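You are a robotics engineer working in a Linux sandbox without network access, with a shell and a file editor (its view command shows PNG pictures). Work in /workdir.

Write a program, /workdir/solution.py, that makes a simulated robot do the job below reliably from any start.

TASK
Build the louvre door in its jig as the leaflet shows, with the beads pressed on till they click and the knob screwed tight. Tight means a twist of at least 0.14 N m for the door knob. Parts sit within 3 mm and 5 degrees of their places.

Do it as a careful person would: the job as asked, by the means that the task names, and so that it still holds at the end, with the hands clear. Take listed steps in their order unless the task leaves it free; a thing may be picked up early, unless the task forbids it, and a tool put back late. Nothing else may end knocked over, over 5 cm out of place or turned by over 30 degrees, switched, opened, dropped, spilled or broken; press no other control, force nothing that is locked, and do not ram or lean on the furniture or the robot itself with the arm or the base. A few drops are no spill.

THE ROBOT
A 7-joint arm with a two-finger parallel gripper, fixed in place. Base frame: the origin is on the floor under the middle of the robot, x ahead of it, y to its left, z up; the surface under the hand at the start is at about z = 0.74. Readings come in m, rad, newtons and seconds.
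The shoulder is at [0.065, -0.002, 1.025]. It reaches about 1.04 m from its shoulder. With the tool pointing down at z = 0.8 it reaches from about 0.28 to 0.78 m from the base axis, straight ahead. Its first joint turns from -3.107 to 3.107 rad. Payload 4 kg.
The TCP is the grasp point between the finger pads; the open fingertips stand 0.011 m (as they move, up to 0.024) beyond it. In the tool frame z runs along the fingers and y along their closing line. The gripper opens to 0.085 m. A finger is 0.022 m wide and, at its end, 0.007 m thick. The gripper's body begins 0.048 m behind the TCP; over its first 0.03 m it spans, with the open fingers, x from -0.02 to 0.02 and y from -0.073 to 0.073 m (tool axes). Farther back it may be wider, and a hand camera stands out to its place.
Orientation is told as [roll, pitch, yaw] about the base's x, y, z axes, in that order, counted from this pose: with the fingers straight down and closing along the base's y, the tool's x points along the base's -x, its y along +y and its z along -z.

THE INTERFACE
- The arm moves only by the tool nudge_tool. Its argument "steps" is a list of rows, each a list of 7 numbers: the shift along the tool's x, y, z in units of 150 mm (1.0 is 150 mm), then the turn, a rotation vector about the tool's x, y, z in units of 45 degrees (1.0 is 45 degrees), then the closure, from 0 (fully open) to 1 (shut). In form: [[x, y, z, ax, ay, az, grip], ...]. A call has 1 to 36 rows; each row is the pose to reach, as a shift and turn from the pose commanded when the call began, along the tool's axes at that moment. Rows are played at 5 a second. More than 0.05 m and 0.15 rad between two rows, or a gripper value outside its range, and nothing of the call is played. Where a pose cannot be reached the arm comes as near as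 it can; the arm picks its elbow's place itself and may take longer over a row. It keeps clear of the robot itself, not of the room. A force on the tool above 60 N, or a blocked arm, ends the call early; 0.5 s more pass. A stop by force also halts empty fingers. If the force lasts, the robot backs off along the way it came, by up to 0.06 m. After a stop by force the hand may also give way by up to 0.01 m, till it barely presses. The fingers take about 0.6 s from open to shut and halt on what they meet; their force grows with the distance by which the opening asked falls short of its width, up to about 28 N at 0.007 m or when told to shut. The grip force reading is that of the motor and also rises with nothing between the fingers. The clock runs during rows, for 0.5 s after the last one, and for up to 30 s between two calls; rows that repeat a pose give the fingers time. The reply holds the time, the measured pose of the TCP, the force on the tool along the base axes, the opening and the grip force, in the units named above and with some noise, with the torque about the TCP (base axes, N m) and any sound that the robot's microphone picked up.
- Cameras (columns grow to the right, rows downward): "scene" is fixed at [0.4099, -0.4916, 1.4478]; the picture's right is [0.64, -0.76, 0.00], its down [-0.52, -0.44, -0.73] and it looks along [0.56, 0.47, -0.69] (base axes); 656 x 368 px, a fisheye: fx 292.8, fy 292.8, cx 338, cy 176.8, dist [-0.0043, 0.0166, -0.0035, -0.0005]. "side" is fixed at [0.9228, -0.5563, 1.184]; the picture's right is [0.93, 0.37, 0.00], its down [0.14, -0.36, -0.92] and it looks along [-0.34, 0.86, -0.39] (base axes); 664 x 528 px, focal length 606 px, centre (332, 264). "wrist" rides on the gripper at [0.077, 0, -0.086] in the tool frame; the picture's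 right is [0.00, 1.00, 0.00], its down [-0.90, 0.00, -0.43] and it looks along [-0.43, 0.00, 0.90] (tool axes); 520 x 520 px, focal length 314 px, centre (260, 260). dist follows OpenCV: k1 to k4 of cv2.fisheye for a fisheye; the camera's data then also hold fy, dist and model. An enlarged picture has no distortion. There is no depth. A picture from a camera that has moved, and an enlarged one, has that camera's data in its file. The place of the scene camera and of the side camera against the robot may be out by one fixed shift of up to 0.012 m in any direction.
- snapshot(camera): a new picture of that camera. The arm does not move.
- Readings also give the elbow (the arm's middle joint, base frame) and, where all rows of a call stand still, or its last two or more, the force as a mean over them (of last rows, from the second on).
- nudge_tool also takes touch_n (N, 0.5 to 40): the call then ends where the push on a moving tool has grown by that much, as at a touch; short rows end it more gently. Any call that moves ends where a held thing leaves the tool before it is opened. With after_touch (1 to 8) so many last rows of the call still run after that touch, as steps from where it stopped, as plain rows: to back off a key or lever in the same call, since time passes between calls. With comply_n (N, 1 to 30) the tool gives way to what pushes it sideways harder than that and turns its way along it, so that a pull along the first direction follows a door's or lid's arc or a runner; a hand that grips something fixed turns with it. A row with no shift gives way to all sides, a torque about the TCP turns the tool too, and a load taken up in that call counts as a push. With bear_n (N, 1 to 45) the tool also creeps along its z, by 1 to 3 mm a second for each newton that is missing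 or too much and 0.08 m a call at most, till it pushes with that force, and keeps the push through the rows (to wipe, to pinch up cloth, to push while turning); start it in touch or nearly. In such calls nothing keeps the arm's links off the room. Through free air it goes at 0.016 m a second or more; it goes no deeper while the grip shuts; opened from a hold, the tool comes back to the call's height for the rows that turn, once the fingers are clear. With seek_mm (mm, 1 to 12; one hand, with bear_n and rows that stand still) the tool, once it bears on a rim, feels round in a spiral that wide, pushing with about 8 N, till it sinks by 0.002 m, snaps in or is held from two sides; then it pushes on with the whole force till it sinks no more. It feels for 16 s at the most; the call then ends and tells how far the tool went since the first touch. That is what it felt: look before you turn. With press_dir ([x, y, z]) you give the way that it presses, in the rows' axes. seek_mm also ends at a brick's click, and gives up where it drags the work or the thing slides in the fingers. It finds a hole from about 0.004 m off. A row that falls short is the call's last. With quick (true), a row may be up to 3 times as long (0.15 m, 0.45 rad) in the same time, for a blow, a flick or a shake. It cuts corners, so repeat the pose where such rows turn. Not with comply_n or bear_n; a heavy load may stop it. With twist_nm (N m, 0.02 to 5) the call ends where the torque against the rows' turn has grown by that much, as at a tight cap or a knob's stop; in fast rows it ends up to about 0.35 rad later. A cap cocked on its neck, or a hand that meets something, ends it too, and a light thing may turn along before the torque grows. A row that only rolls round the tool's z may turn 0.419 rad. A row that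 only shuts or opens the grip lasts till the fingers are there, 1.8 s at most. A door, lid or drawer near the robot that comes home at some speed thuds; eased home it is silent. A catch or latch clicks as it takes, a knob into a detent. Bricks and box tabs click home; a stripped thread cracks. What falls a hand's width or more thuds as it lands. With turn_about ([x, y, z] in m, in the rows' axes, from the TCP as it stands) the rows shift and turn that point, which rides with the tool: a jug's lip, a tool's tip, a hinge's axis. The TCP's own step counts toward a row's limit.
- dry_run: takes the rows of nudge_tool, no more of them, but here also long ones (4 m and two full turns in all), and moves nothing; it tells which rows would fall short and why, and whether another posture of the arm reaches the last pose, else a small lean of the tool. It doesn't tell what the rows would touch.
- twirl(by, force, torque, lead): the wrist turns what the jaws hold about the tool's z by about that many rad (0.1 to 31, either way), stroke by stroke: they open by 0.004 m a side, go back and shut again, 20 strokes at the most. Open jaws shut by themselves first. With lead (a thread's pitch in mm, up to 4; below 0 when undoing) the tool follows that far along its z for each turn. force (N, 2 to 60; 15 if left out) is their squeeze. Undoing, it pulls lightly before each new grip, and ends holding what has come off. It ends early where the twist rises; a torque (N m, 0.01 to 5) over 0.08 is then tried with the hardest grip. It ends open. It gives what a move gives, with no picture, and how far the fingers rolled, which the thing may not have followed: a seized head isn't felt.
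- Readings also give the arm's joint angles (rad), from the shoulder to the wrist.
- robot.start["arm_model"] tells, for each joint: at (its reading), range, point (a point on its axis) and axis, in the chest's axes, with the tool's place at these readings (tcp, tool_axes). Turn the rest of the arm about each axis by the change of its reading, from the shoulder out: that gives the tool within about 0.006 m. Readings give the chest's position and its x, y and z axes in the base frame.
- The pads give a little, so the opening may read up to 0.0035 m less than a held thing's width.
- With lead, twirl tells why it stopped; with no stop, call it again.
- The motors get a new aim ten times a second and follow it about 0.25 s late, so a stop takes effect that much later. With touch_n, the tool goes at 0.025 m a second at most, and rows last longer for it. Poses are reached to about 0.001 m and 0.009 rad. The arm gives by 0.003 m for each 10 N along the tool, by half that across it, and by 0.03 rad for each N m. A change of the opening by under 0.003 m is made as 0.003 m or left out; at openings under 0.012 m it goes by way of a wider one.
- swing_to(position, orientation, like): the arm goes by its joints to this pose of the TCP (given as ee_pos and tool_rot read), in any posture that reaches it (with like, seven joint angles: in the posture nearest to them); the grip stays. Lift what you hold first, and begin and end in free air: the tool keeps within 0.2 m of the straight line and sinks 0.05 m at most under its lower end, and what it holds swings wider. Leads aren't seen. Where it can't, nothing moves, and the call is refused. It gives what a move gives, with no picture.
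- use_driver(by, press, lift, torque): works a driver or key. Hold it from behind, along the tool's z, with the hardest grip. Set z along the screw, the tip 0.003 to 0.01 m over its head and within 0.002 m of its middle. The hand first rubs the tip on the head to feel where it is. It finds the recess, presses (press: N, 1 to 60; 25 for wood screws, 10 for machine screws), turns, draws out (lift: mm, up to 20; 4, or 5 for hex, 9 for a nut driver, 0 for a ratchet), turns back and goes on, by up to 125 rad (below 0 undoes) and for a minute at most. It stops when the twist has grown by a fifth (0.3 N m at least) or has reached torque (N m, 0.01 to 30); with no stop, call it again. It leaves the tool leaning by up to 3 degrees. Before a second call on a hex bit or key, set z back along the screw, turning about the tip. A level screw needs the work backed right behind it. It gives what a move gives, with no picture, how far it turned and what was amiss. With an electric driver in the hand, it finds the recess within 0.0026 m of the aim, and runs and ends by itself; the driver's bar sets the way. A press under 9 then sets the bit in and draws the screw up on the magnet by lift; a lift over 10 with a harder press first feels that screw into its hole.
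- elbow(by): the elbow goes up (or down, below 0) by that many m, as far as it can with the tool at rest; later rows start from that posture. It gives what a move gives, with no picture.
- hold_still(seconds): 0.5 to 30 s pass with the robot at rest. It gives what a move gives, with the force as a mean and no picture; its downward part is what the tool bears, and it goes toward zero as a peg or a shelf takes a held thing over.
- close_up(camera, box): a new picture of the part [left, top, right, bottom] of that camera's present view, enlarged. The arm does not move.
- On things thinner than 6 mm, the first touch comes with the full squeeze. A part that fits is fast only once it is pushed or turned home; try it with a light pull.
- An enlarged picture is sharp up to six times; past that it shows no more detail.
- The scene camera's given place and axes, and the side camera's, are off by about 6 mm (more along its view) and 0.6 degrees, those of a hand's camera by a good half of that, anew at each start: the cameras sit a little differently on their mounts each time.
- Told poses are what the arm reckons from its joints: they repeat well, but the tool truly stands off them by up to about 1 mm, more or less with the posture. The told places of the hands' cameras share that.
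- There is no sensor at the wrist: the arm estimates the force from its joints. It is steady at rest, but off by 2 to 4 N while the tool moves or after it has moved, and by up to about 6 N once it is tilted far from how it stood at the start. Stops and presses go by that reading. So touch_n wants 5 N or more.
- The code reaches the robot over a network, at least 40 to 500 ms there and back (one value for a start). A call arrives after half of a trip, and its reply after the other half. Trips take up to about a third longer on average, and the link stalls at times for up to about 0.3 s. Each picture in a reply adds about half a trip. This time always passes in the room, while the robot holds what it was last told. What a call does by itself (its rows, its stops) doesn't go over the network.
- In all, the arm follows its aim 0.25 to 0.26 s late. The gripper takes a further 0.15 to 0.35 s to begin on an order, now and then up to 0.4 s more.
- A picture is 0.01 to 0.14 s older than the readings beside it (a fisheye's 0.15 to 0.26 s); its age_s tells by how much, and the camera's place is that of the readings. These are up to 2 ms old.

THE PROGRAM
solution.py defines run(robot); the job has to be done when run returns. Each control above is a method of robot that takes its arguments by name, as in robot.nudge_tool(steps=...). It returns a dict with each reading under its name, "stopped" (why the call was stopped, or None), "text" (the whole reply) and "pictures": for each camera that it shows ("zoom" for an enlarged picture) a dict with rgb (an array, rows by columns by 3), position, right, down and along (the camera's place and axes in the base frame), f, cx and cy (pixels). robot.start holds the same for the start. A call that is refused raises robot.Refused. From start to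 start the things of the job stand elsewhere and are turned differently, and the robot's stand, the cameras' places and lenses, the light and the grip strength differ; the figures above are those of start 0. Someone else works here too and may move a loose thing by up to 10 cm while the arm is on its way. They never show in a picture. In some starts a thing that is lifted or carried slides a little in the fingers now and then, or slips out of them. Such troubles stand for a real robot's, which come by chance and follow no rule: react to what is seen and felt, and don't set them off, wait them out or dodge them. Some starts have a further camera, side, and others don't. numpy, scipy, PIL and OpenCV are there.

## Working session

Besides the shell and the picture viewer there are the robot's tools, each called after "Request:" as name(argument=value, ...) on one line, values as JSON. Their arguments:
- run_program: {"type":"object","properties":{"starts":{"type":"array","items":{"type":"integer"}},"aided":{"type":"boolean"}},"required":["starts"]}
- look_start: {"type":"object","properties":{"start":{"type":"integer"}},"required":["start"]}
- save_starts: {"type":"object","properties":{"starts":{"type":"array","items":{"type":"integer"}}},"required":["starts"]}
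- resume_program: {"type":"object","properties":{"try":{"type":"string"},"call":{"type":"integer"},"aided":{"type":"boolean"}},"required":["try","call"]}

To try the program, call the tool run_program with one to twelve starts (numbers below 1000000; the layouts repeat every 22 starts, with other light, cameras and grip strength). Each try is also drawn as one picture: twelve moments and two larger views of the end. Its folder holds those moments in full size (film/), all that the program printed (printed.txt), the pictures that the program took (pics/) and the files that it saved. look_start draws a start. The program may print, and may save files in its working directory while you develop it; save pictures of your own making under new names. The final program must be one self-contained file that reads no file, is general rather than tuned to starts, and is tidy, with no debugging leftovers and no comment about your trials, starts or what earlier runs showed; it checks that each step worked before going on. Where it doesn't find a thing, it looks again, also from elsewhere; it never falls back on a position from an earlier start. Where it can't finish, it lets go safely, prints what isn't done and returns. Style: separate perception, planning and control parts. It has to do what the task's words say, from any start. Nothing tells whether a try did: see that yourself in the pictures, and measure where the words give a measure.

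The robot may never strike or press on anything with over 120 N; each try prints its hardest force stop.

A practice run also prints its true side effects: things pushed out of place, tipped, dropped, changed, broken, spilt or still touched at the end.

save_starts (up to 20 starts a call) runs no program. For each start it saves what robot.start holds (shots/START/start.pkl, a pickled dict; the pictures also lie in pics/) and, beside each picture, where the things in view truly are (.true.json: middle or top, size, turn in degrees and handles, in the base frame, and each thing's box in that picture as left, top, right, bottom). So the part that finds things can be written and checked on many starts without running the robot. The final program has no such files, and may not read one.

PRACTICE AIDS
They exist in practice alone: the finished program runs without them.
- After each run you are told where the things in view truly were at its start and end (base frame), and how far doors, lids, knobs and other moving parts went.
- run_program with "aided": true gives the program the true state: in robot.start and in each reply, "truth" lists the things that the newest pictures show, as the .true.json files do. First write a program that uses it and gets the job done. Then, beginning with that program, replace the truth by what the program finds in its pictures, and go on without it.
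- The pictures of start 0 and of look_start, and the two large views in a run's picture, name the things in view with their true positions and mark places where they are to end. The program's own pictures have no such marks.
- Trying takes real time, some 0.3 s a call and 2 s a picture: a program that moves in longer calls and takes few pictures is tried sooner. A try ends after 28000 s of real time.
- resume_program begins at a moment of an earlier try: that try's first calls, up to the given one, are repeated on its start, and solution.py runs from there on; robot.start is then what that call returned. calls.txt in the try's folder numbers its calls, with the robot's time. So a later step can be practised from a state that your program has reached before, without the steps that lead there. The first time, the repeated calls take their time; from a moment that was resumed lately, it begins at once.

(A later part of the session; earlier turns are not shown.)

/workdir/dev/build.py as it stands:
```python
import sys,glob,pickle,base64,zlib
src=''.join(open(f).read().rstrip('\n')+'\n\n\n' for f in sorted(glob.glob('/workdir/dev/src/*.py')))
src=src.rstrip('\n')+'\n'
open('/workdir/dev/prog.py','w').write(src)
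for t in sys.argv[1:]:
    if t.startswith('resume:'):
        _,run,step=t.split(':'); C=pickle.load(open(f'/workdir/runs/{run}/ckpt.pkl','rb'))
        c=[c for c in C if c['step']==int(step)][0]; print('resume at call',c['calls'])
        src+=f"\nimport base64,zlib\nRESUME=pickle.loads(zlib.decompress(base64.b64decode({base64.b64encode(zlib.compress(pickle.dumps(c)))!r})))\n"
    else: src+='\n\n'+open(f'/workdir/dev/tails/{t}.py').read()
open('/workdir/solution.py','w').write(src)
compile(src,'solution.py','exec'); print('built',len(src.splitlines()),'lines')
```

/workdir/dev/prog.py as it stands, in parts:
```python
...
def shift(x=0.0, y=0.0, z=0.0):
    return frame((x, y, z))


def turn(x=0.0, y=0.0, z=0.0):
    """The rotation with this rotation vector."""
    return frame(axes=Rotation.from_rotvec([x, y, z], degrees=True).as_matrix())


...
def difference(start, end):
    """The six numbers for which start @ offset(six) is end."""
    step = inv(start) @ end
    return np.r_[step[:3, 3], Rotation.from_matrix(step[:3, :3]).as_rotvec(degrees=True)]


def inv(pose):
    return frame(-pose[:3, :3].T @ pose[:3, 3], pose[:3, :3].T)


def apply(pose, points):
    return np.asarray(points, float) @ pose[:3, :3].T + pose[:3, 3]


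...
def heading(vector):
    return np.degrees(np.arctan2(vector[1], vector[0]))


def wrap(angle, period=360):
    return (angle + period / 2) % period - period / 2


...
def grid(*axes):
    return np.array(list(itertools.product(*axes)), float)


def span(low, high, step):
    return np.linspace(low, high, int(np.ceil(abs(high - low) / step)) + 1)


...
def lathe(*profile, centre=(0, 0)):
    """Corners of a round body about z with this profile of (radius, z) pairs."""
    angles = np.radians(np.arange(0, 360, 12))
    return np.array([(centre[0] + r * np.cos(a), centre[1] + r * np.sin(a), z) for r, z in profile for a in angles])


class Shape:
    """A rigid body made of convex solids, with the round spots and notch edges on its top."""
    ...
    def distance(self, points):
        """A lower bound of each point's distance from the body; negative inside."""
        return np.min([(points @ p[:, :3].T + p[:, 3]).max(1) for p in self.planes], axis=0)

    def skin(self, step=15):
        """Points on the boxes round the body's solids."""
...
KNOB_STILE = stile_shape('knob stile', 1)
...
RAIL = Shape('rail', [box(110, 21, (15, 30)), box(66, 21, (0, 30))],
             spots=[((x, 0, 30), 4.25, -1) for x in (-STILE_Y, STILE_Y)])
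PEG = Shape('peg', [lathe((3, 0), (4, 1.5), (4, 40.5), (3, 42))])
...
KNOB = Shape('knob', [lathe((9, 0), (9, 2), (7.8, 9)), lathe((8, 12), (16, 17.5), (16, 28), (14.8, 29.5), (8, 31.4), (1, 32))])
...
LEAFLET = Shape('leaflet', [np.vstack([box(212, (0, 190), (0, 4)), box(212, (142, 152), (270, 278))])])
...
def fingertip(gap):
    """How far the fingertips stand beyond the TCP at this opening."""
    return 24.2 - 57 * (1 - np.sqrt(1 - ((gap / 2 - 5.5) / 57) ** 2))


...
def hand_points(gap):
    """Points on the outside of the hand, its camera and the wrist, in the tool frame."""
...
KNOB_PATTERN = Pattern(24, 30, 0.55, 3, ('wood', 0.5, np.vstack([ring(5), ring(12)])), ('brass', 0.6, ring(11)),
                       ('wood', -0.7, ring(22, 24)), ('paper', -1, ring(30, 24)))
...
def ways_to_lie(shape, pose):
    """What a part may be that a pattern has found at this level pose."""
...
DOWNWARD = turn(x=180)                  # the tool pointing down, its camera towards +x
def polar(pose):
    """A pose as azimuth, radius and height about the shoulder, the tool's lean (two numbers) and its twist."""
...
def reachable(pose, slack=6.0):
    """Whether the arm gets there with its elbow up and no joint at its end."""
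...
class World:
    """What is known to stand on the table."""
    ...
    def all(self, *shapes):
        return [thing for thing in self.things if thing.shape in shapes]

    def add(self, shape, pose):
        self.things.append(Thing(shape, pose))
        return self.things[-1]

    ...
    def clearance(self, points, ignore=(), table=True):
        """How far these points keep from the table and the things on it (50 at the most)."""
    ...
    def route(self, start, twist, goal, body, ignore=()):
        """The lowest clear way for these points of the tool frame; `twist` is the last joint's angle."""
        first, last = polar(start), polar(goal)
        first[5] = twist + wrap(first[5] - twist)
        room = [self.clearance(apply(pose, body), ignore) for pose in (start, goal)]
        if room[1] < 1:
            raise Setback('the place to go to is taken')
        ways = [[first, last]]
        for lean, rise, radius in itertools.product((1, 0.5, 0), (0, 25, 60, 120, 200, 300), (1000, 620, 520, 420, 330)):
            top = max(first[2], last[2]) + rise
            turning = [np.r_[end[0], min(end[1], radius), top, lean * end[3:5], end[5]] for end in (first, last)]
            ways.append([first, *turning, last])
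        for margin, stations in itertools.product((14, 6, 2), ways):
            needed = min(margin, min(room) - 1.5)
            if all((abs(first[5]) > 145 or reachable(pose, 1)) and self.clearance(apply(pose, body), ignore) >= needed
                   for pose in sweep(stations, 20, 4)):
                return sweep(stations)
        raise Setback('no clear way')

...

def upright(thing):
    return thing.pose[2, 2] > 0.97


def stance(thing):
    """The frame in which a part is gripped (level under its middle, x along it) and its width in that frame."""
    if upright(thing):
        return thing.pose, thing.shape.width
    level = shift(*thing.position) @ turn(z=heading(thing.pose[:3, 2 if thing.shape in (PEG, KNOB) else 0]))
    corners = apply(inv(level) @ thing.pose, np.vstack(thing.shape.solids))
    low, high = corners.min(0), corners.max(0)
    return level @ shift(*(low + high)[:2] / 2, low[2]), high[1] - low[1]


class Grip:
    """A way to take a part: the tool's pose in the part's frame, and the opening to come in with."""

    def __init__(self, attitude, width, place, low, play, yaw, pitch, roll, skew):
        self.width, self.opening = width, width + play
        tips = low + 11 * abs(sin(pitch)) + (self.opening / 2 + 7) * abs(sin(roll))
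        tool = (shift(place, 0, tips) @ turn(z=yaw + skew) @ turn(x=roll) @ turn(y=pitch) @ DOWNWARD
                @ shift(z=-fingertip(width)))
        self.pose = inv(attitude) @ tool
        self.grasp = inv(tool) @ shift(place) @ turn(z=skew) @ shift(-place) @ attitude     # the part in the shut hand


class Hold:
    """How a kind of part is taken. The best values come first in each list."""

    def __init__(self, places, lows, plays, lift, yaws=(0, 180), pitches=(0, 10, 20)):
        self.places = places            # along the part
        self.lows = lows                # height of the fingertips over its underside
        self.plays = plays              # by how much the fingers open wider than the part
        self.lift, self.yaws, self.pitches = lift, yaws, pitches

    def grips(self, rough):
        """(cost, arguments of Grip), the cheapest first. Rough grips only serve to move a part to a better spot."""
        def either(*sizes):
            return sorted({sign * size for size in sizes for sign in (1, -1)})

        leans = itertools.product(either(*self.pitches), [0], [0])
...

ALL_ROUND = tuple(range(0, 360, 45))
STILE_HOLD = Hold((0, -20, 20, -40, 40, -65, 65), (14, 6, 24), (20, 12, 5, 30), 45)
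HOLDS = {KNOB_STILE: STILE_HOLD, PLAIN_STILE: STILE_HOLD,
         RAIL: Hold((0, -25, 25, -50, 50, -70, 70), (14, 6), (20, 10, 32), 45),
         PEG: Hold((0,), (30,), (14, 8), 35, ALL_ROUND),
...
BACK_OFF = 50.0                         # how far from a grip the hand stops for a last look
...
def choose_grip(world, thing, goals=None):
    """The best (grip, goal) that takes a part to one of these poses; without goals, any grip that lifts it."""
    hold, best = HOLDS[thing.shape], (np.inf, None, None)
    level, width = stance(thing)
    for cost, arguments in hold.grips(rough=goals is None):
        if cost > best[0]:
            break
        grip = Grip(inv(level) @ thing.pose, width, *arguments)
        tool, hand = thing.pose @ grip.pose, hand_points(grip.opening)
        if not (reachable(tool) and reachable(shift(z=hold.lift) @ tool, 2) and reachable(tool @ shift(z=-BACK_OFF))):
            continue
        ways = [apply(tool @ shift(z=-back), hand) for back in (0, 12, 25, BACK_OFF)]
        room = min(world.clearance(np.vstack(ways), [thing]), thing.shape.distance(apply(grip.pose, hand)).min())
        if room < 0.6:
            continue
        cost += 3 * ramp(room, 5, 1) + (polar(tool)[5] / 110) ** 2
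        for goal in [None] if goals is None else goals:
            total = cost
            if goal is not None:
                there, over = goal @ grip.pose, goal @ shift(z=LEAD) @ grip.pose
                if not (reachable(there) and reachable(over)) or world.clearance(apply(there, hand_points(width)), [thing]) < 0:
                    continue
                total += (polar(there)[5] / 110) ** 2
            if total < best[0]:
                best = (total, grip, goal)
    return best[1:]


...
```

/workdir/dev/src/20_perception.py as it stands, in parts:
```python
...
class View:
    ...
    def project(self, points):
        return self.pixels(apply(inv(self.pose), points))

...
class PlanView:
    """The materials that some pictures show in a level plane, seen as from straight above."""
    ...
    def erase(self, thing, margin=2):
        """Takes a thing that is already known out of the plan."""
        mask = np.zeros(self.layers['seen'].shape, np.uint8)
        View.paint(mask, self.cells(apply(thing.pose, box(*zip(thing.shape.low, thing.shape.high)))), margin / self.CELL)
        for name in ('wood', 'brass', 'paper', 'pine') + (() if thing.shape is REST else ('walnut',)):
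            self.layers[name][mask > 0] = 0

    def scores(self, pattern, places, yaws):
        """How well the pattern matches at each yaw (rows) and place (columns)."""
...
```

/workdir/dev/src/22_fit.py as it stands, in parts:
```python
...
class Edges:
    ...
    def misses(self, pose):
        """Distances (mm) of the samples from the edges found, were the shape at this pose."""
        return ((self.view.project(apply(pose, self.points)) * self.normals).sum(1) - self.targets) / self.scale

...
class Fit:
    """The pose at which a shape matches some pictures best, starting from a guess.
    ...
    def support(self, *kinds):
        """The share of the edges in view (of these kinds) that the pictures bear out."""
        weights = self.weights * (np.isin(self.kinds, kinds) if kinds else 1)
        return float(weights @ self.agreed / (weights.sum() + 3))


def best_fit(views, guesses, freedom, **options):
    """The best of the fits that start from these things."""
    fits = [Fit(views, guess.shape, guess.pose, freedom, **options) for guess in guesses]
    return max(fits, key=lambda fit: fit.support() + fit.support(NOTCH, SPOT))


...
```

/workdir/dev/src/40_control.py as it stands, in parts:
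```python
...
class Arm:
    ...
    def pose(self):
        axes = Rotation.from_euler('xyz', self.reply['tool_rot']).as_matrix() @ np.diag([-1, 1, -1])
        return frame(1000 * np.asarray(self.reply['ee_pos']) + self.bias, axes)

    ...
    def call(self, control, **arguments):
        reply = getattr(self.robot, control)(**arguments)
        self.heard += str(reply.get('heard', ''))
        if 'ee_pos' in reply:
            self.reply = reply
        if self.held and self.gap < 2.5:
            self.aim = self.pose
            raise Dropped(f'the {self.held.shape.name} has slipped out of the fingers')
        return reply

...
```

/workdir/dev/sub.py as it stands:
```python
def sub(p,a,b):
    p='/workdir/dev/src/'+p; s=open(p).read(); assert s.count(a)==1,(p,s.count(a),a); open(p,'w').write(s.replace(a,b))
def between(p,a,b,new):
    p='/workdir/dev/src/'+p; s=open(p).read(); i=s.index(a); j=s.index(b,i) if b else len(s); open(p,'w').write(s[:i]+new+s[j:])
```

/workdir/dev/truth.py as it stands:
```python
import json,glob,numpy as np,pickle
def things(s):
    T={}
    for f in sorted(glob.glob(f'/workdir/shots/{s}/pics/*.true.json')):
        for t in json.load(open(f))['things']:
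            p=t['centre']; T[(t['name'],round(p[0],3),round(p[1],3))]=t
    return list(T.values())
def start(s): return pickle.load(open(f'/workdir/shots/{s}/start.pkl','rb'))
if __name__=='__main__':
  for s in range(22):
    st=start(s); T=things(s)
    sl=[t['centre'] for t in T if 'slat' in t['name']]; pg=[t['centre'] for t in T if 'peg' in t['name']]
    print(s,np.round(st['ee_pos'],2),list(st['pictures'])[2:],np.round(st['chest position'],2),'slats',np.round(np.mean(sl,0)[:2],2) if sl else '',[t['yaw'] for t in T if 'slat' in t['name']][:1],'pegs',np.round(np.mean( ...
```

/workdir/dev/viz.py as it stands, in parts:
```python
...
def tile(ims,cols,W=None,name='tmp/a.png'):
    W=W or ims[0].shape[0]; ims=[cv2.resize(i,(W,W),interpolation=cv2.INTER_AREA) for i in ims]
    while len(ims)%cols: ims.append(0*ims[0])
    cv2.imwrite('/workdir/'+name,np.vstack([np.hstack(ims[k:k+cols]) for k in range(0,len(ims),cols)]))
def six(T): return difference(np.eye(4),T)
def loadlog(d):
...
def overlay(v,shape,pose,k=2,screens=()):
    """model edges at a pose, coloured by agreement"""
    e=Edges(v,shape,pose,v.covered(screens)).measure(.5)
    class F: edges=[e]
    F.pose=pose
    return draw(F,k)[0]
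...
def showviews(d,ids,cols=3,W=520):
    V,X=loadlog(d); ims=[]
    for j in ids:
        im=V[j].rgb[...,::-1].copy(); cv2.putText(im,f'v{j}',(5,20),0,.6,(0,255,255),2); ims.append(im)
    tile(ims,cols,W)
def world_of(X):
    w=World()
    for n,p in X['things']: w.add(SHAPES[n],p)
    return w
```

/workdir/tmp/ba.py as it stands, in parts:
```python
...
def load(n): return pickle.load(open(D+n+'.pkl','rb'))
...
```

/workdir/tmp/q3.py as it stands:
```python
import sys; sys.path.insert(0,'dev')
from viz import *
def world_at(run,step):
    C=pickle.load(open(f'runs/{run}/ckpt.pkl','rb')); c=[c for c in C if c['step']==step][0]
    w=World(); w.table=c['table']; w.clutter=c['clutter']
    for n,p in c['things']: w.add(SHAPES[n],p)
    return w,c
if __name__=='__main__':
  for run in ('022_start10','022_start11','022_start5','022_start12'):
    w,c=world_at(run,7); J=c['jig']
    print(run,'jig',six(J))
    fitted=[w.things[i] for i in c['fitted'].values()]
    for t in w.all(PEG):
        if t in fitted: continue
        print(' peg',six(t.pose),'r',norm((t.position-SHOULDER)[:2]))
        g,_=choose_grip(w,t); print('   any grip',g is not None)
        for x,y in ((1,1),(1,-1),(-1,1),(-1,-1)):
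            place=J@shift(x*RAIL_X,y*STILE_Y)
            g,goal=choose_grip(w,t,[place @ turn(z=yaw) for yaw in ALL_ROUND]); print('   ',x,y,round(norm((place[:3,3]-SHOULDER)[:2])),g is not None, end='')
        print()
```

```bash
cd /workdir && python3 - <<'E'
import sys; sys.path.insert(0,'dev')
from sub import *
between('32_grips.py','def upright(thing):','ALL_ROUND =','''def upright(thing):
    return thing.pose[2, 2] > 0.97


def stance(thing):
    """The frame in which a part is gripped (level under its middle, x along it), with its width and height there."""
    if upright(thing):
        return thing.pose, thing.shape.width, thing.shape.high[2]
    level = shift(*thing.position) @ turn(z=heading(thing.pose[:3, 2 if thing.shape in (PEG, KNOB) else 0]))
    corners = apply(inv(level) @ thing.pose, np.vstack(thing.shape.solids))
    low, high = corners.min(0), corners.max(0)
    return level @ shift(*(low + high)[:2] / 2, low[2]), *(high - low)[1:]


class Grip:
    """A way to take a part: the tool's pose in the part's frame, and the opening to come in with."""

    def __init__(self, attitude, width, place, low, play, yaw, pitch, roll, skew):
        self.width, self.opening = width, width + play
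        axes = turn(x=roll) @ turn(z=yaw + skew) @ turn(y=pitch) @ DOWNWARD
        self.upper_tip = low + width * abs(axes[2, 1])
        middle = (low + self.upper_tip) / 2 + 11 * abs(axes[2, 0])
        tool = shift(place, 0, middle) @ axes @ shift(z=-fingertip(width))
        self.pose = inv(attitude) @ tool
        self.grasp = inv(tool) @ shift(place) @ turn(z=skew) @ shift(-place) @ attitude     # the part in the shut hand


class Hold:
    """How a kind of part is taken. The best values come first in each list."""

    def __init__(self, places, lows, plays, lift, yaws=(0, 180), pitches=(0, 10, 20)):
        self.places = places            # along the part
        self.lows = lows                # height of the fingertips over its underside
        self.plays = plays              # by how much the fingers open wider than the part
        self.lift, self.yaws, self.pitches = lift, yaws, pitches

    def grips(self, rough, lean):
        """(cost, arguments of Grip), the cheapest first.

        Rough grips only serve to move a part to a better spot; they roll by `lean` where they can.
        """
        def either(*sizes):
            return sorted({sign * size for size in sizes for sign in (1, -1)})

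        leans = itertools.product(either(*self.pitches), [0], [0])
        if rough:
            leans = itertools.product(either(*range(0, 71, 10)), either(0, 8, 16, 24), either(0, 12, 24))
        options = itertools.product(self.places, self.lows if rough else self.lows[:1], self.plays, self.yaws, leans)
        return sorted((abs(place) / 30 + self.lows.index(low) + 0.5 * self.plays.index(play)
                       + abs(pitch) / 12 + abs(roll - lean) / 5 + abs(skew) / 8, (place, low, play, yaw, pitch, roll, skew))
                      for place, low, play, yaw, (pitch, roll, skew) in options)


''')
sub('32_grips.py','''    level, width = stance(thing)
    for cost, arguments in hold.grips(rough=goals is None):
        if cost > best[0]:
            break
        grip = Grip(inv(level) @ thing.pose, width, *arguments)
        tool, hand = thing.pose @ grip.pose, hand_points(grip.opening)
        if not (reachable(tool) and reachable(shift(z=hold.lift) @ tool, 2) and reachable(tool @ shift(z=-BACK_OFF))):
            continue
        ways = [apply(tool @ shift(z=-back), hand) for back in (0, 12, 25, BACK_OFF)]
        room = min(world.clearance(np.vstack(ways), [thing]), thing.shape.distance(apply(grip.pose, hand)).min())
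''','''    level, width, height = stance(thing)
    attitude = inv(level) @ thing.pose
    for cost, arguments in hold.grips(goals is None, wrap(heading(attitude[1:3, 1]), 90) / 2):
        if cost > best[0]:
            break
        grip = Grip(attitude, width, *arguments)
        tool = thing.pose @ grip.pose
        if grip.upper_tip > 0.8 * height or not all(reachable(*place) for place in (
                [tool], [shift(z=hold.lift) @ tool, 2], [tool @ shift(z=-BACK_OFF)])):
            continue
        hand = hand_points(grip.opening)
        ways = [apply(tool @ shift(z=-back), hand) for back in (0, 12, 25, BACK_OFF)] + [apply(tool, hand_points(width))]
        room = min(world.clearance(np.vstack(ways), [thing]), thing.shape.distance(apply(grip.pose, hand)).min())
''')
sub('32_grips.py',"RAIL: Hold((0, -25, 25, -50, 50, -70, 70), (14, 6), (20, 10, 32), 45)","RAIL: Hold((0, -25, 25, -50, 50, -70, 70), (14, 6), (20, 10, 32), 45)")
sub('30_planning.py','''        for margin, stations in itertools.product((14, 6, 2), ways):''','''        for detours in np.random.default_rng(0).uniform(-1, 1, (200, 2, 6)) * (12, 160, 80, 0, 0, 20) + (0, -90, 80, 0, 0, 0):
            ways.append([first, *([first, last] + detours), last])
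        for margin, stations in itertools.product((14, 6, 2), ways):''')
sub('40_control.py','''        if self.held and self.gap < 2.5:''','''        if self.held and (self.gap < 2.5 or 'left the tool' in str(reply.get('stopped'))):''')
E
python3 dev/build.py log trace t1; cat > tmp/q7.py <<'E'
import sys; sys.path.insert(0,'dev'); sys.path.insert(0,'tmp')
from viz import *
import prog
orig=Grip.__init__
def init(s,a,w,*args): orig(s,a,w,*args); s.args=args
Grip.__init__=init
for r in (800,850,880,920,960,1000):
    for rel in (0,30,45,60,75,90):
        w=World(); t=w.add(RAIL,shift(60+r,0,740)@turn(z=rel)); t0=time.time()
        g,_=choose_grip(w,t); print(r,rel,g and g.args,round(time.time()-t0,1))
V,X=loadlog('022_start4'); w=world_of(X); J=X['J']
st=w.all(KNOB_STILE)
P=X['fits'][-1][4]; hand=shift(z=45)@V[len(V)-1].hand@shift(z=50); held=inv(hand)@shift(z=45)@P
for t in st: w.things.remove(t)
body=np.vstack([hand_points(44),apply(held,KNOB_STILE.skin())]); t0=time.time()
print(len(w.route(hand,polar(hand)[5],J@shift(0,-88,22)@inv(held),body)),time.time()-t0)
E
python3 tmp/q7.py
```

```text
built 1540 lines
800 0 (-25, 14, 20, 0, -10, 0, 0) 0.1
800 30 (0, 14, 20, 0, -20, 0, 0) 0.1
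800 45 (0, 14, 20, 0, -20, 0, 0) 0.1
800 60 (0, 14, 20, 0, -20, -8, 0) 0.1
800 75 (0, 14, 20, 0, -20, -8, -12) 0.3
800 90 (0, 6, 20, 0, 0, -16, 0) 0.4
850 0 (-25, 14, 20, 0, -20, 0, 0) 0.1
850 30 (0, 14, 20, 0, -30, 0, 0) 0.1
850 45 (0, 14, 20, 0, -40, 0, 0) 0.1
850 60 (0, 14, 20, 0, -40, 0, -12) 0.3
850 75 (0, 6, 20, 0, 0, -24, 0) 1.0
850 90 (0, 6, 20, 0, 0, -24, 0) 1.2
880 0 (0, 14, 20, 0, -30, 0, 0) 0.1
880 30 (0, 14, 20, 0, -40, 0, 0) 0.2
880 45 (0, 14, 20, 0, -40, 0, -12) 0.2
880 60 (0, 14, 20, 0, -40, -8, -12) 0.6
880 75 (0, 6, 20, 0, -10, -24, -12) 1.9
880 90 (0, 6, 32, 0, -10, -24, -24) 2.7
920 0 (0, 14, 20, 0, -40, 0, 0) 0.1
920 30 (-25, 14, 20, 0, -40, 0, 0) 0.1
920 45 (-50, 14, 20, 0, -40, 0, -12) 0.5
920 60 (0, 14, 32, 0, -40, -8, -24) 1.3
920 75 (-25, 6, 32, 0, -20, -24, -24) 3.0
920 90 None 3.4
960 0 (-25, 14, 20, 0, -40, 0, 0) 0.2
960 30 (-70, 14, 20, 0, -40, 0, 0) 0.3
960 45 (-25, 14, 20, 0, -50, -8, -12) 1.0
960 60 (-25, 14, 32, 0, -60, -8, -24) 2.7
960 75 None 3.5
960 90 None 3.5
1000 0 (-25, 14, 20, 0, -50, 0, 0) 0.3
1000 30 (-70, 14, 20, 0, -60, 0, 0) 0.8
1000 45 (-70, 14, 20, 0, -60, -8, -12) 2.3
1000 60 (-70, 6, 20, 0, -40, -24, -24) 3.6
1000 75 None 3.5
1000 90 None 3.5
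29 0.9451580047607422
```

```bash
cd /workdir && tail -12 runs/022_start11/trace.txt | cut -c1-160; cat tmp/det4.py; python3 - <<'E'
import sys,pickle; sys.path.insert(0,'dev')
from viz import *
import truth
C=pickle.load(open('runs/022_start11/ckpt.pkl','rb')); c=C[0]
for n,p in c['things']:
    if n not in ('slat','peg'): print(n,six(p))
print([(t['name'],t['centre'],t['yaw'],t['tilt']) for t in truth.things(11) if 'slat' not in t['name'] and 'peg' not in t['name']])
showviews('022_start11',range(0,12),4,400)
E
```

```text
  fit107 bead v[98] d=[-1.51 -0.22 -0.54  0.   -0.08  0.09] sup=0.79/0.00 n=152
  #412 nudge n=4  F=[-0.6  0.9 -1.3] gap=0.0   | err=[0.4 0.2 0.  0.  0.  0. ]
== 19 knob []
Traceback (most recent call last):
  File "solution.py", line 1505, in run
    tr(f'== {k} {f.__name__} {a}'); f(*a); break
                                    ~^^^^
  File "solution.py", line 1420, in knob
    stile, thing = self.fitted['knob stile'], self.loose(KNOB)[0]
                                              ~~~~~~~~~~~~~~~~^^^
IndexError: list index out of range

import sys; sys.path.insert(0,'dev')
from viz import *
import prog
for d in sys.argv[1:]:
    V,X=loadlog(d); J=X['J']
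    if 'groups' in X: G=X['groups']; J,err=calibrate([V[g[0]] for g in G],X['J']); S=V[:12]
    else: S=V[:min(f[1][0] for f in X['fits'])]
    tb=table_outline(S); known=[Thing(JIG,J)]; print(d,len(S))
    for n,c,sh in (('LEAFLET',1,LEAFLET),('RACK',1,RACK),('STILE',2,PLAIN_STILE),('RAIL',2,RAIL),('BEAD',2,BEAD),('BLOCK',1,BLOCK),('REST',1,REST),('KNOB',1,KNOB)):
        t=time.time(); F=search(S,getattr(prog,n+'_PATTERN'),c+1,tb,known); print(' ',n,[six(inv(J)@p)[[0,1,5]].round(1).tolist() for p in F],round(time.time()-t,1))
        known+=[Thing(sh,p) for p in F[:c]]
leaflet [654.73 422.33 740.     0.     0.   -51.06]
jig [519.89 235.6  751.43   0.     0.01 -45.06]
fences [519.89 235.6  751.43   0.     0.01 -45.06]
slat rack [694.73 -75.67 740.     0.     0.    44.99]
plain stile [303.73 493.33 740.     0.     0.    40.04]
plain stile [329.73 389.33 740.     0.     0.    50.16]
rail [142.73 497.33 740.     0.     0.    28.54]
rail [957.73  29.33 740.     0.     0.   134.57]
bead [777.73   5.33 752.     0.     0.   135.11]
bead [833.73 169.33 752.     0.     0.    40.83]
peg block [314.73 610.33 740.     0.     0.    45.22]
bead rest [796.73  25.33 740.     0.     0.   136.13]
[('knob stile', [0.328, 0.39, 0.761], 50.0, 0), ('plain stile', [0.306, 0.494, 0.755], 40.0, 0), ('door rail', [0.962, 0.032, 0.755], -135.0, 0), ('door rail', [0.143, 0.498, 0.755], -62.0, 0)]
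```

View /workdir/tmp/a.png

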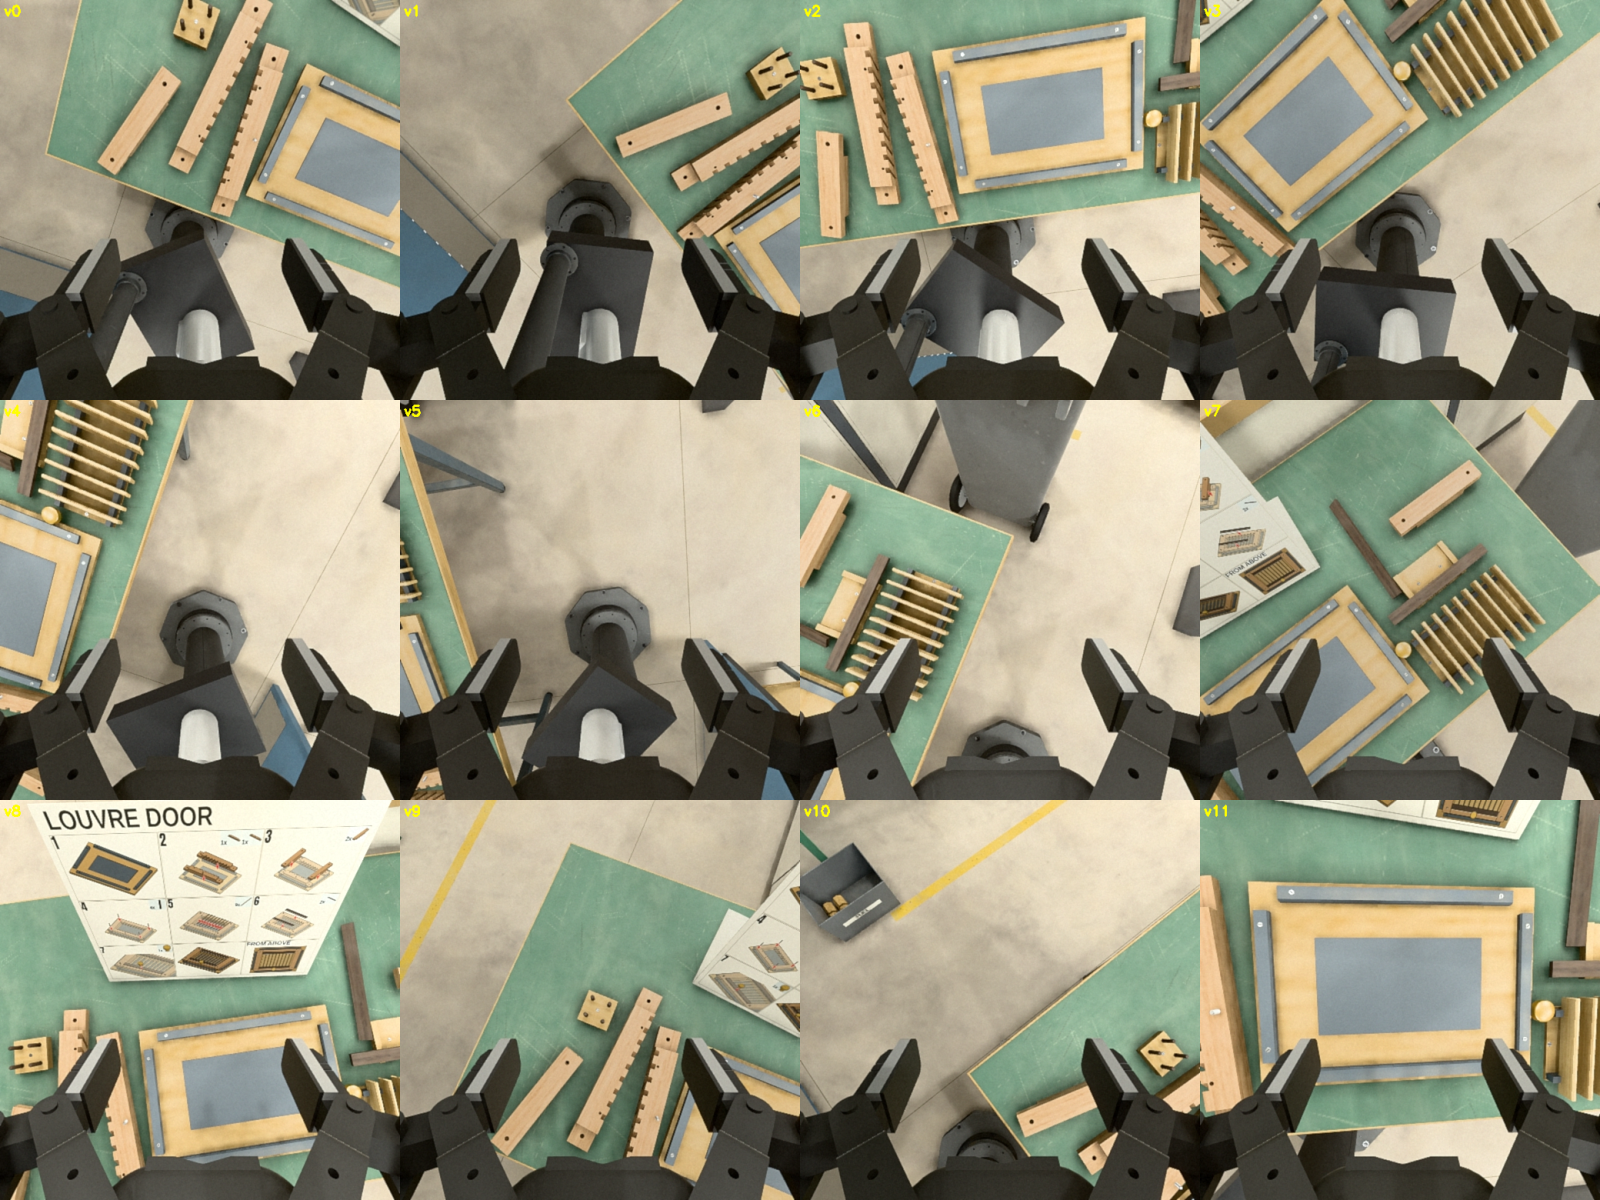

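```bash
cd /workdir && cat > tmp/q8.py <<'E'
import sys,pickle; sys.path.insert(0,'dev'); sys.path.insert(0,'tmp')
from viz import *
from q3 import world_at
V,X=loadlog('022_start11'); w,c=world_at('022_start11',0); J=c['jig']
S=V[:11]; p=apply(J,(209,-30,0))
ims=[]
for j in (3,4,11,7):
    v=V[j]; x,y=v.project(p).astype(int); im=cv2.copyMakeBorder(v.rgb[...,::-1],60,60,60,60,0)[y:y+120,x:x+120]; ims.append(cv2.resize(im,(400,400),interpolation=cv2.INTER_CUBIC))
plan=PlanView(S,764,p[:2]-100,p[:2]+100)
for k in ('wood','brass','paper'): ims.append(cv2.cvtColor(cv2.resize((plan.layers[k]*255).astype(np.uint8),(400,400),interpolation=cv2.INTER_NEAREST),cv2.COLOR_GRAY2BGR))
pl=p[:2]+grid(span(-30,30,1),span(-30,30,1)); sc=plan.scores(KNOB_PATTERN,pl,[0])[0]; print(sc.max(),apply(inv(J),np.r_[pl[sc.argmax()],740]))
for t in w.things:
    if t.shape is not LEAFLET: plan.erase(t)
sc=plan.scores(KNOB_PATTERN,pl,[0])[0]; print(sc.max(),apply(inv(J),np.r_[pl[sc.argmax()],740]))
ims.append(cv2.cvtColor(cv2.resize((plan.layers['wood']*255).astype(np.uint8),(400,400),interpolation=cv2.INTER_NEAREST),cv2.COLOR_GRAY2BGR))
tile(ims,4,400)
for y in (-60,-45,-30,-15):
  for z in (0,12):
    f=best_fit([V[j] for j in (3,4,11,7)],ways_to_lie(KNOB,J@shift(209,y,z-12)),(6,6,3,.005,.005,.01)); print(y,z,difference(J,f.pose),f.support())
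E
python3 tmp/q8.py
```

```text
0.34135017 [202.65 -37.78 -11.4 ]
0.46774775 [206.89 -37.78 -11.4 ]
-60 0 [210.37 -69.03 -14.02  -0.    -0.     0.  ] 0.3136985270138652
-60 12 [201.66 -60.28   1.35   0.     0.    -0.  ] 0.3266920435273187
-45 0 [203.92 -39.98 -13.25   0.     0.     0.  ] 0.7220294156825757
-45 12 [203.67 -40.16  -1.58  -0.     0.     0.  ] 0.5911058219265851
-30 0 [203.92 -39.97 -13.26   0.     0.     0.  ] 0.7220286283734437
-30 12 [203.67 -40.14  -1.58  -0.     0.     0.  ] 0.57721073581017
-15 0 [207.55 -29.14  -8.51  -0.    -0.     0.  ] 0.25070733778745685
-15 12 [201.85  -9.35  -1.44  -0.     0.     0.  ] 0.2338722243892629
```

View /workdir/tmp/a.png

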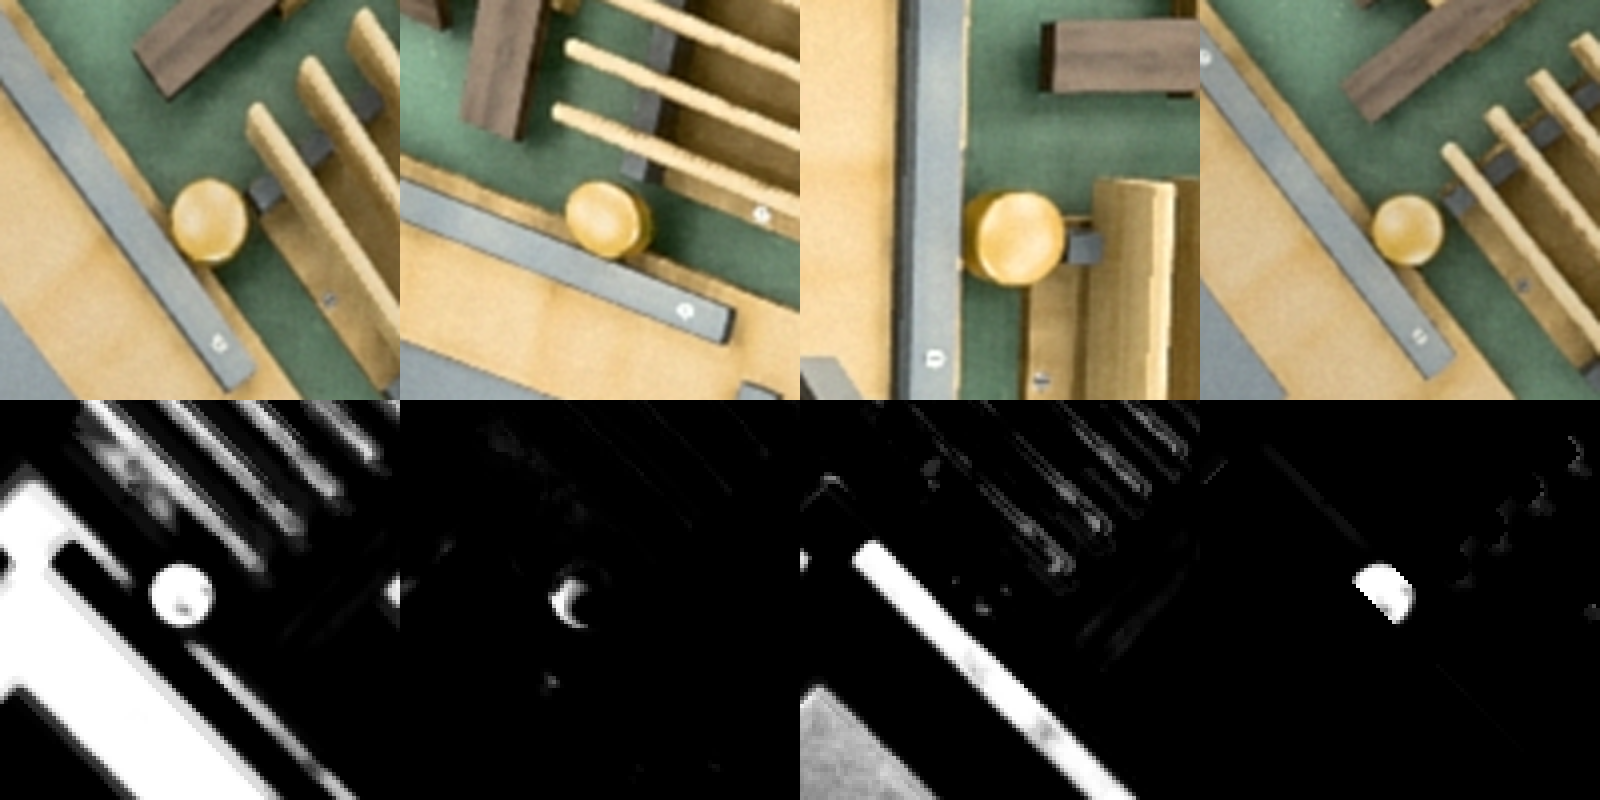

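```bash
cd /workdir && for s in 3 8 13 14; do grep -h 'twirl' runs/022_start$s/trace.txt | sed -E 's/ +/ /g' | cut -c1-420; done | head -9; python3 - <<'E'
import re,glob,numpy as np
np.set_printoptions(precision=2,suppress=True,linewidth=170)
R={}
for f in sorted(glob.glob('runs/022*/trace.txt')):
    L=open(f).read().split('\n== ')
    for sec in L[1:]:
        if '!!' in sec: continue
        kind=sec.split()[1]; fits=re.findall(r'fit(\d+) ([a-z ]+) v\[.*?\] d=\[(.*?)\] sup=([\d.]+)/([\d.]+)',sec)
        if not fits: continue
        for tag,ft in (('last',fits[-1]),('prev',fits[-2])):
            R.setdefault((kind,tag,ft[1].split()[-1]),[]).append([*map(float,ft[2].split()),float(ft[3]),float(ft[4])])
for k,v in R.items():
    v=np.array(v); print(k,len(v),'\n  min',v.min(0),'\n  med',np.median(v,0),'\n  max',v.max(0))
E
```

```text
 #407 twirl n=0 {'by': 31, 'force': 25, 'torque': 0.2, 'lead': 1} F=[1.3 1.7 0.2] gap=47.2 fingers rolled: 16.057 / strokes: 6
 #408 twirl n=0 {'by': 31, 'force': 25, 'torque': 0.2, 'lead': 1} F=[1.2 1.7 3.2] gap=47.5 fingers rolled: 12.566 / strokes: 5
 #409 twirl n=0 {'by': 31, 'force': 25, 'torque': 0.2, 'lead': 1} F=[ 2. 1.8 -1.1] gap=47.5 the twist at the wrist rose to the torque asked for fingers rolled: 8.744 / strokes: 5
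 #415 twirl n=0 {'by': 31, 'force': 25, 'torque': 0.2, 'lead': 1} F=[0.3 1.4 1.2] gap=47.6 fingers rolled: 16.406 / strokes: 6
 #416 twirl n=0 {'by': 31, 'force': 25, 'torque': 0.2, 'lead': 1} F=[0.4 0. 0.4] gap=47.2 fingers rolled: 12.741 / strokes: 5
 #417 twirl n=0 {'by': 31, 'force': 25, 'torque': 0.2, 'lead': 1} F=[-0.1 0. 1.5] gap=47.6 the twist at the wrist rose to the torque asked for fingers rolled: 8.308 / strokes: 5
 #414 twirl n=0 {'by': 31, 'force': 25, 'torque': 0.2, 'lead': 1} F=[-1.2 -0.5 -0.8] gap=47.2 fingers rolled: 16.581 / strokes: 6
 #415 twirl n=0 {'by': 31, 'force': 25, 'torque': 0.2, 'lead': 1} F=[-0.9 -0.8 -0.3] gap=46.4 fingers rolled: 12.566 / strokes: 5
 #416 twirl n=0 {'by': 31, 'force': 25, 'torque': 0.2, 'lead': 1} F=[-0.2 -1.1 0.3] gap=46.4 the twist at the wrist rose to the torque asked for fingers rolled: 8.308 / strokes: 5
('stile', 'last', 'stile') 20 
  min [-0.23 -0.19 -0.63 -0.08 -0.23 -0.16  0.83  0.81] 
  med [ 0.18  0.01 -0.03  0.   -0.03 -0.02  0.89  0.88] 
  max [0.88 0.46 0.54 0.08 0.19 0.1  0.93 0.93]
('stile', 'prev', 'stile') 20 
  min [-0.69 -0.63 -5.23 -1.06 -0.24 -0.24  0.85  0.93] 
  med [-0.04 -0.15 -0.36  0.07  0.07 -0.01  0.89  0.97] 
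  max [0.97 0.55 0.67 1.19 0.51 0.15 0.94 0.97]
('rail', 'last', 'rail') 15 
  min [-0.64 -0.38 -0.42 -0.02 -0.14 -0.12  0.97  0.85] 
  med [-0.28 -0.13  0.35  0.01  0.09 -0.02  0.98  0.92] 
  max [0.53 0.32 0.69 0.02 0.34 0.19 0.99 0.93]
('rail', 'prev', 'rail') 15 
  min [-0.56 -0.58 -2.17 -0.3  -0.38 -0.24  0.91  0.82] 
  med [ 0.25 -0.22 -0.83 -0.01 -0.14  0.02  0.97  0.92] 
  max [1.07 0.46 0.31 0.17 0.21 0.14 0.99 0.95]
('peg', 'last', 'rail') 24 
  min [-0.97 -0.64 -0.01 -0.    0.   -0.39  0.69  0.  ] 
  med [ 0.    0.17  0.    0.    0.   -0.02  0.94  0.  ] 
  max [ 1.34  0.75  0.02 -0.    0.    0.12  0.99  0.97]
('peg', 'prev', 'peg') 24 
  min [-1.36 -0.32 -2.66 -0.26 -0.62 -0.02  0.91  0.  ] 
  med [-0.12  0.09  0.28  0.2   1.17  0.    0.95  0.  ] 
  max [0.5  0.55 1.24 0.89 2.94 0.01 0.97 0.  ]
('slat', 'last', 'slat') 54 
  min [-0.44 -0.94 -0.21  0.   -0.02 -0.61  0.69  0.  ] 
  med [ 0.47 -0.58  0.09  0.   -0.01  0.01  0.89  0.  ] 
  max [1.57 0.08 0.24 0.01 0.01 0.34 0.95 0.  ]
('slat', 'prev', 'slat') 54 
  min [-0.96 -0.42 -2.42 -0.01 -0.   -0.11  0.55  0.  ] 
  med [ 0.09 -0.1   1.04  0.    0.    0.01  0.91  0.  ] 
  max [ 0.9   0.56  2.71  0.01 -0.    0.57  0.95  0.  ]
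('bead', 'last', 'bead') 12 
  min [-1.51 -0.65 -0.54 -0.   -0.18 -0.09  0.79  0.  ] 
  med [-0.65 -0.19  0.02  0.   -0.05  0.1   0.9   0.  ] 
  max [0.65 0.34 0.98 0.01 0.03 0.33 0.98 0.  ]
('bead', 'prev', 'stile') 12 
  min [-1.1  -0.2  -0.01  0.   -0.   -0.25  0.75  0.76] 
  med [-0.47 -0.01  0.    0.    0.   -0.03  0.81  0.89] 
  max [ 0.33  0.34  0.    0.   -0.    0.07  0.88  0.95]
('knob', 'last', 'knob') 5 
  min [-1.19 -1.34 -3.52 -0.22 -0.46 -0.05  0.96  0.  ] 
  med [-0.87 -0.79 -2.9  -0.07 -0.27 -0.02  0.97  0.  ] 
  max [ 0.45  0.72 -2.1   0.42  0.17  0.03  0.98  0.  ]
('knob', 'prev', 'knob') 5 
  min [-0.46 -0.14 -0.09  0.    0.   -0.    0.56  0.  ] 
  med [-0.01  0.23 -0.05  0.    0.    0.    0.59  0.  ] 
  max [ 0.76  1.15 -0.04  0.01  0.   -0.    0.64  0.  ]
```

```bash
cd /workdir && python3 - <<'E'
import sys; sys.path.insert(0,'dev')
from viz import *
ims=[]
for d in ('022_start3','022_start8'):
    V,X=loadlog(d); F=[f for f in X['fits'] if f[2]=='knob'][-2:]
    for f in F:
        ims.append(overlay(V[f[1][1]],KNOB,f[4],2))
tile(ims,4,440)
E
```

```text
(no output)
```

View /workdir/tmp/a.png

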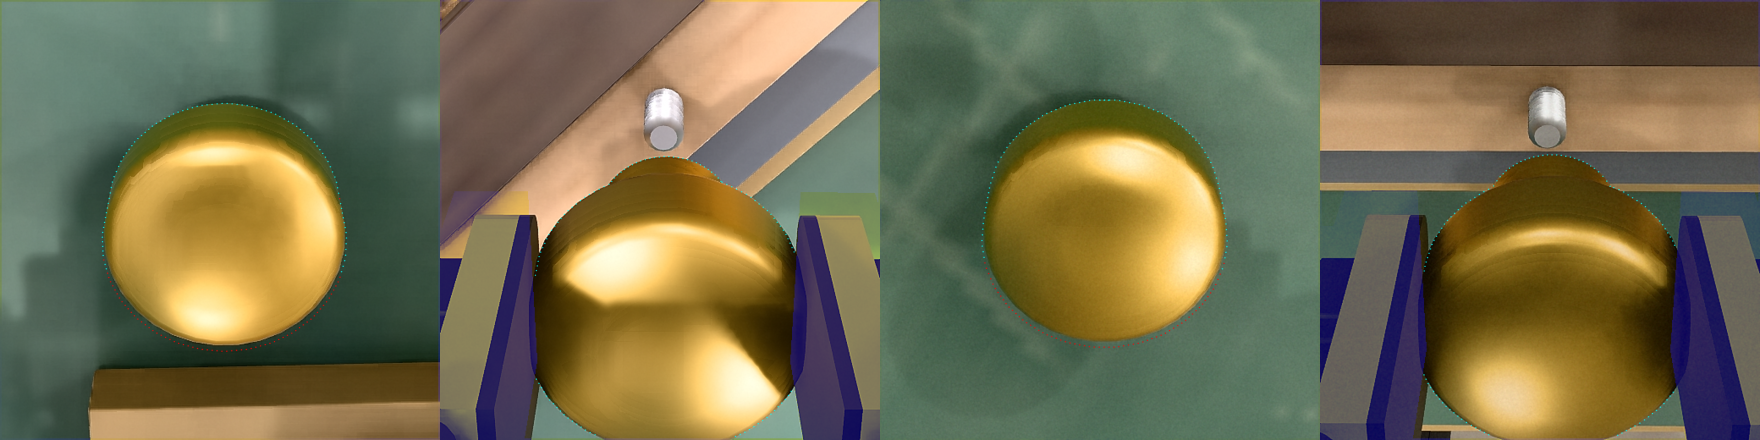

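```bash
cd /workdir && cat > tmp/q9.py <<'E'
import sys; sys.path.insert(0,'dev')
from viz import *
D=[]
for d in ('022_start3','022_start8','022_start13','022_start10'):
    V,X=loadlog(d); F=[f for f in X['fits'] if f[2]=='knob'][-2:]
    D.append(([V[F[0][1][1]]],F[0][3],(2,2,.02,.01,.01,.001))); D.append(([V[F[1][1][1]]],F[1][3],(2,2,.02,.01,.01,.001)))
def mk(a,b,r1,z1,r2,z2,f): return Shape('knob',[lathe((9,0),(9,f),(7.8,9)),lathe((8,a-5),(16,a),(16,b),(r1,z1),(r2,z2),(1,32))])
def ev(p,show=False):
    s=mk(*p); R=[Fit(v,s,g,fr,reach=2.5) for v,g,fr in D]
    if show: print([(round(r.support(),2),difference(g,r.pose)[:2].round(1).tolist()) for r,(v,g,fr) in zip(R,D)])
    return np.mean([np.minimum(abs(np.concatenate([e.misses(r.pose) for e in r.edges])),0.6).mean() for r in R])
p=np.array([15,25.5,14.8,27.5,8,30.8,2.]); best=ev(p,True); print(best)
for st in (1,.5):
  for it in range(2):
    for k in (0,1,3,5):
        for sg in (1,-1):
            q=p.copy(); q[k]+=sg*st; e=ev(q)
            if e<best: best,p=e,q; break
    print(p,best)
ev(p,True)
E
python3 tmp/q9.py
```

```text
[(0.97, [-1.0, 0.3]), (0.74, [-0.7, -0.3]), (0.98, [0.1, -0.8]), (0.79, [0.5, -1.3]), (0.98, [-0.5, -0.6]), (0.88, [-0.9, -1.1]), (0.98, [0.2, -0.4]), (0.79, [-0.0, 0.1])]
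0.1448514147904908
[16.  25.5 14.8 26.5  8.  30.8  2. ] 0.11561476096386712
[15.  25.5 14.8 26.5  8.  30.8  2. ] 0.11327200548376358
[15.5 25.5 14.8 27.   8.  30.8  2. ] 0.09861527351927707
[15.5 25.5 14.8 27.   8.  30.8  2. ] 0.09861527351927707
[(0.98, [-0.9, 0.3]), (0.82, [-0.5, -0.3]), (0.98, [0.1, -0.8]), (0.79, [0.5, -1.2]), (0.98, [-0.5, -0.6]), (0.86, [-0.8, -1.0]), (0.98, [0.2, -0.3]), (0.72, [-0.3, -0.4])]
```

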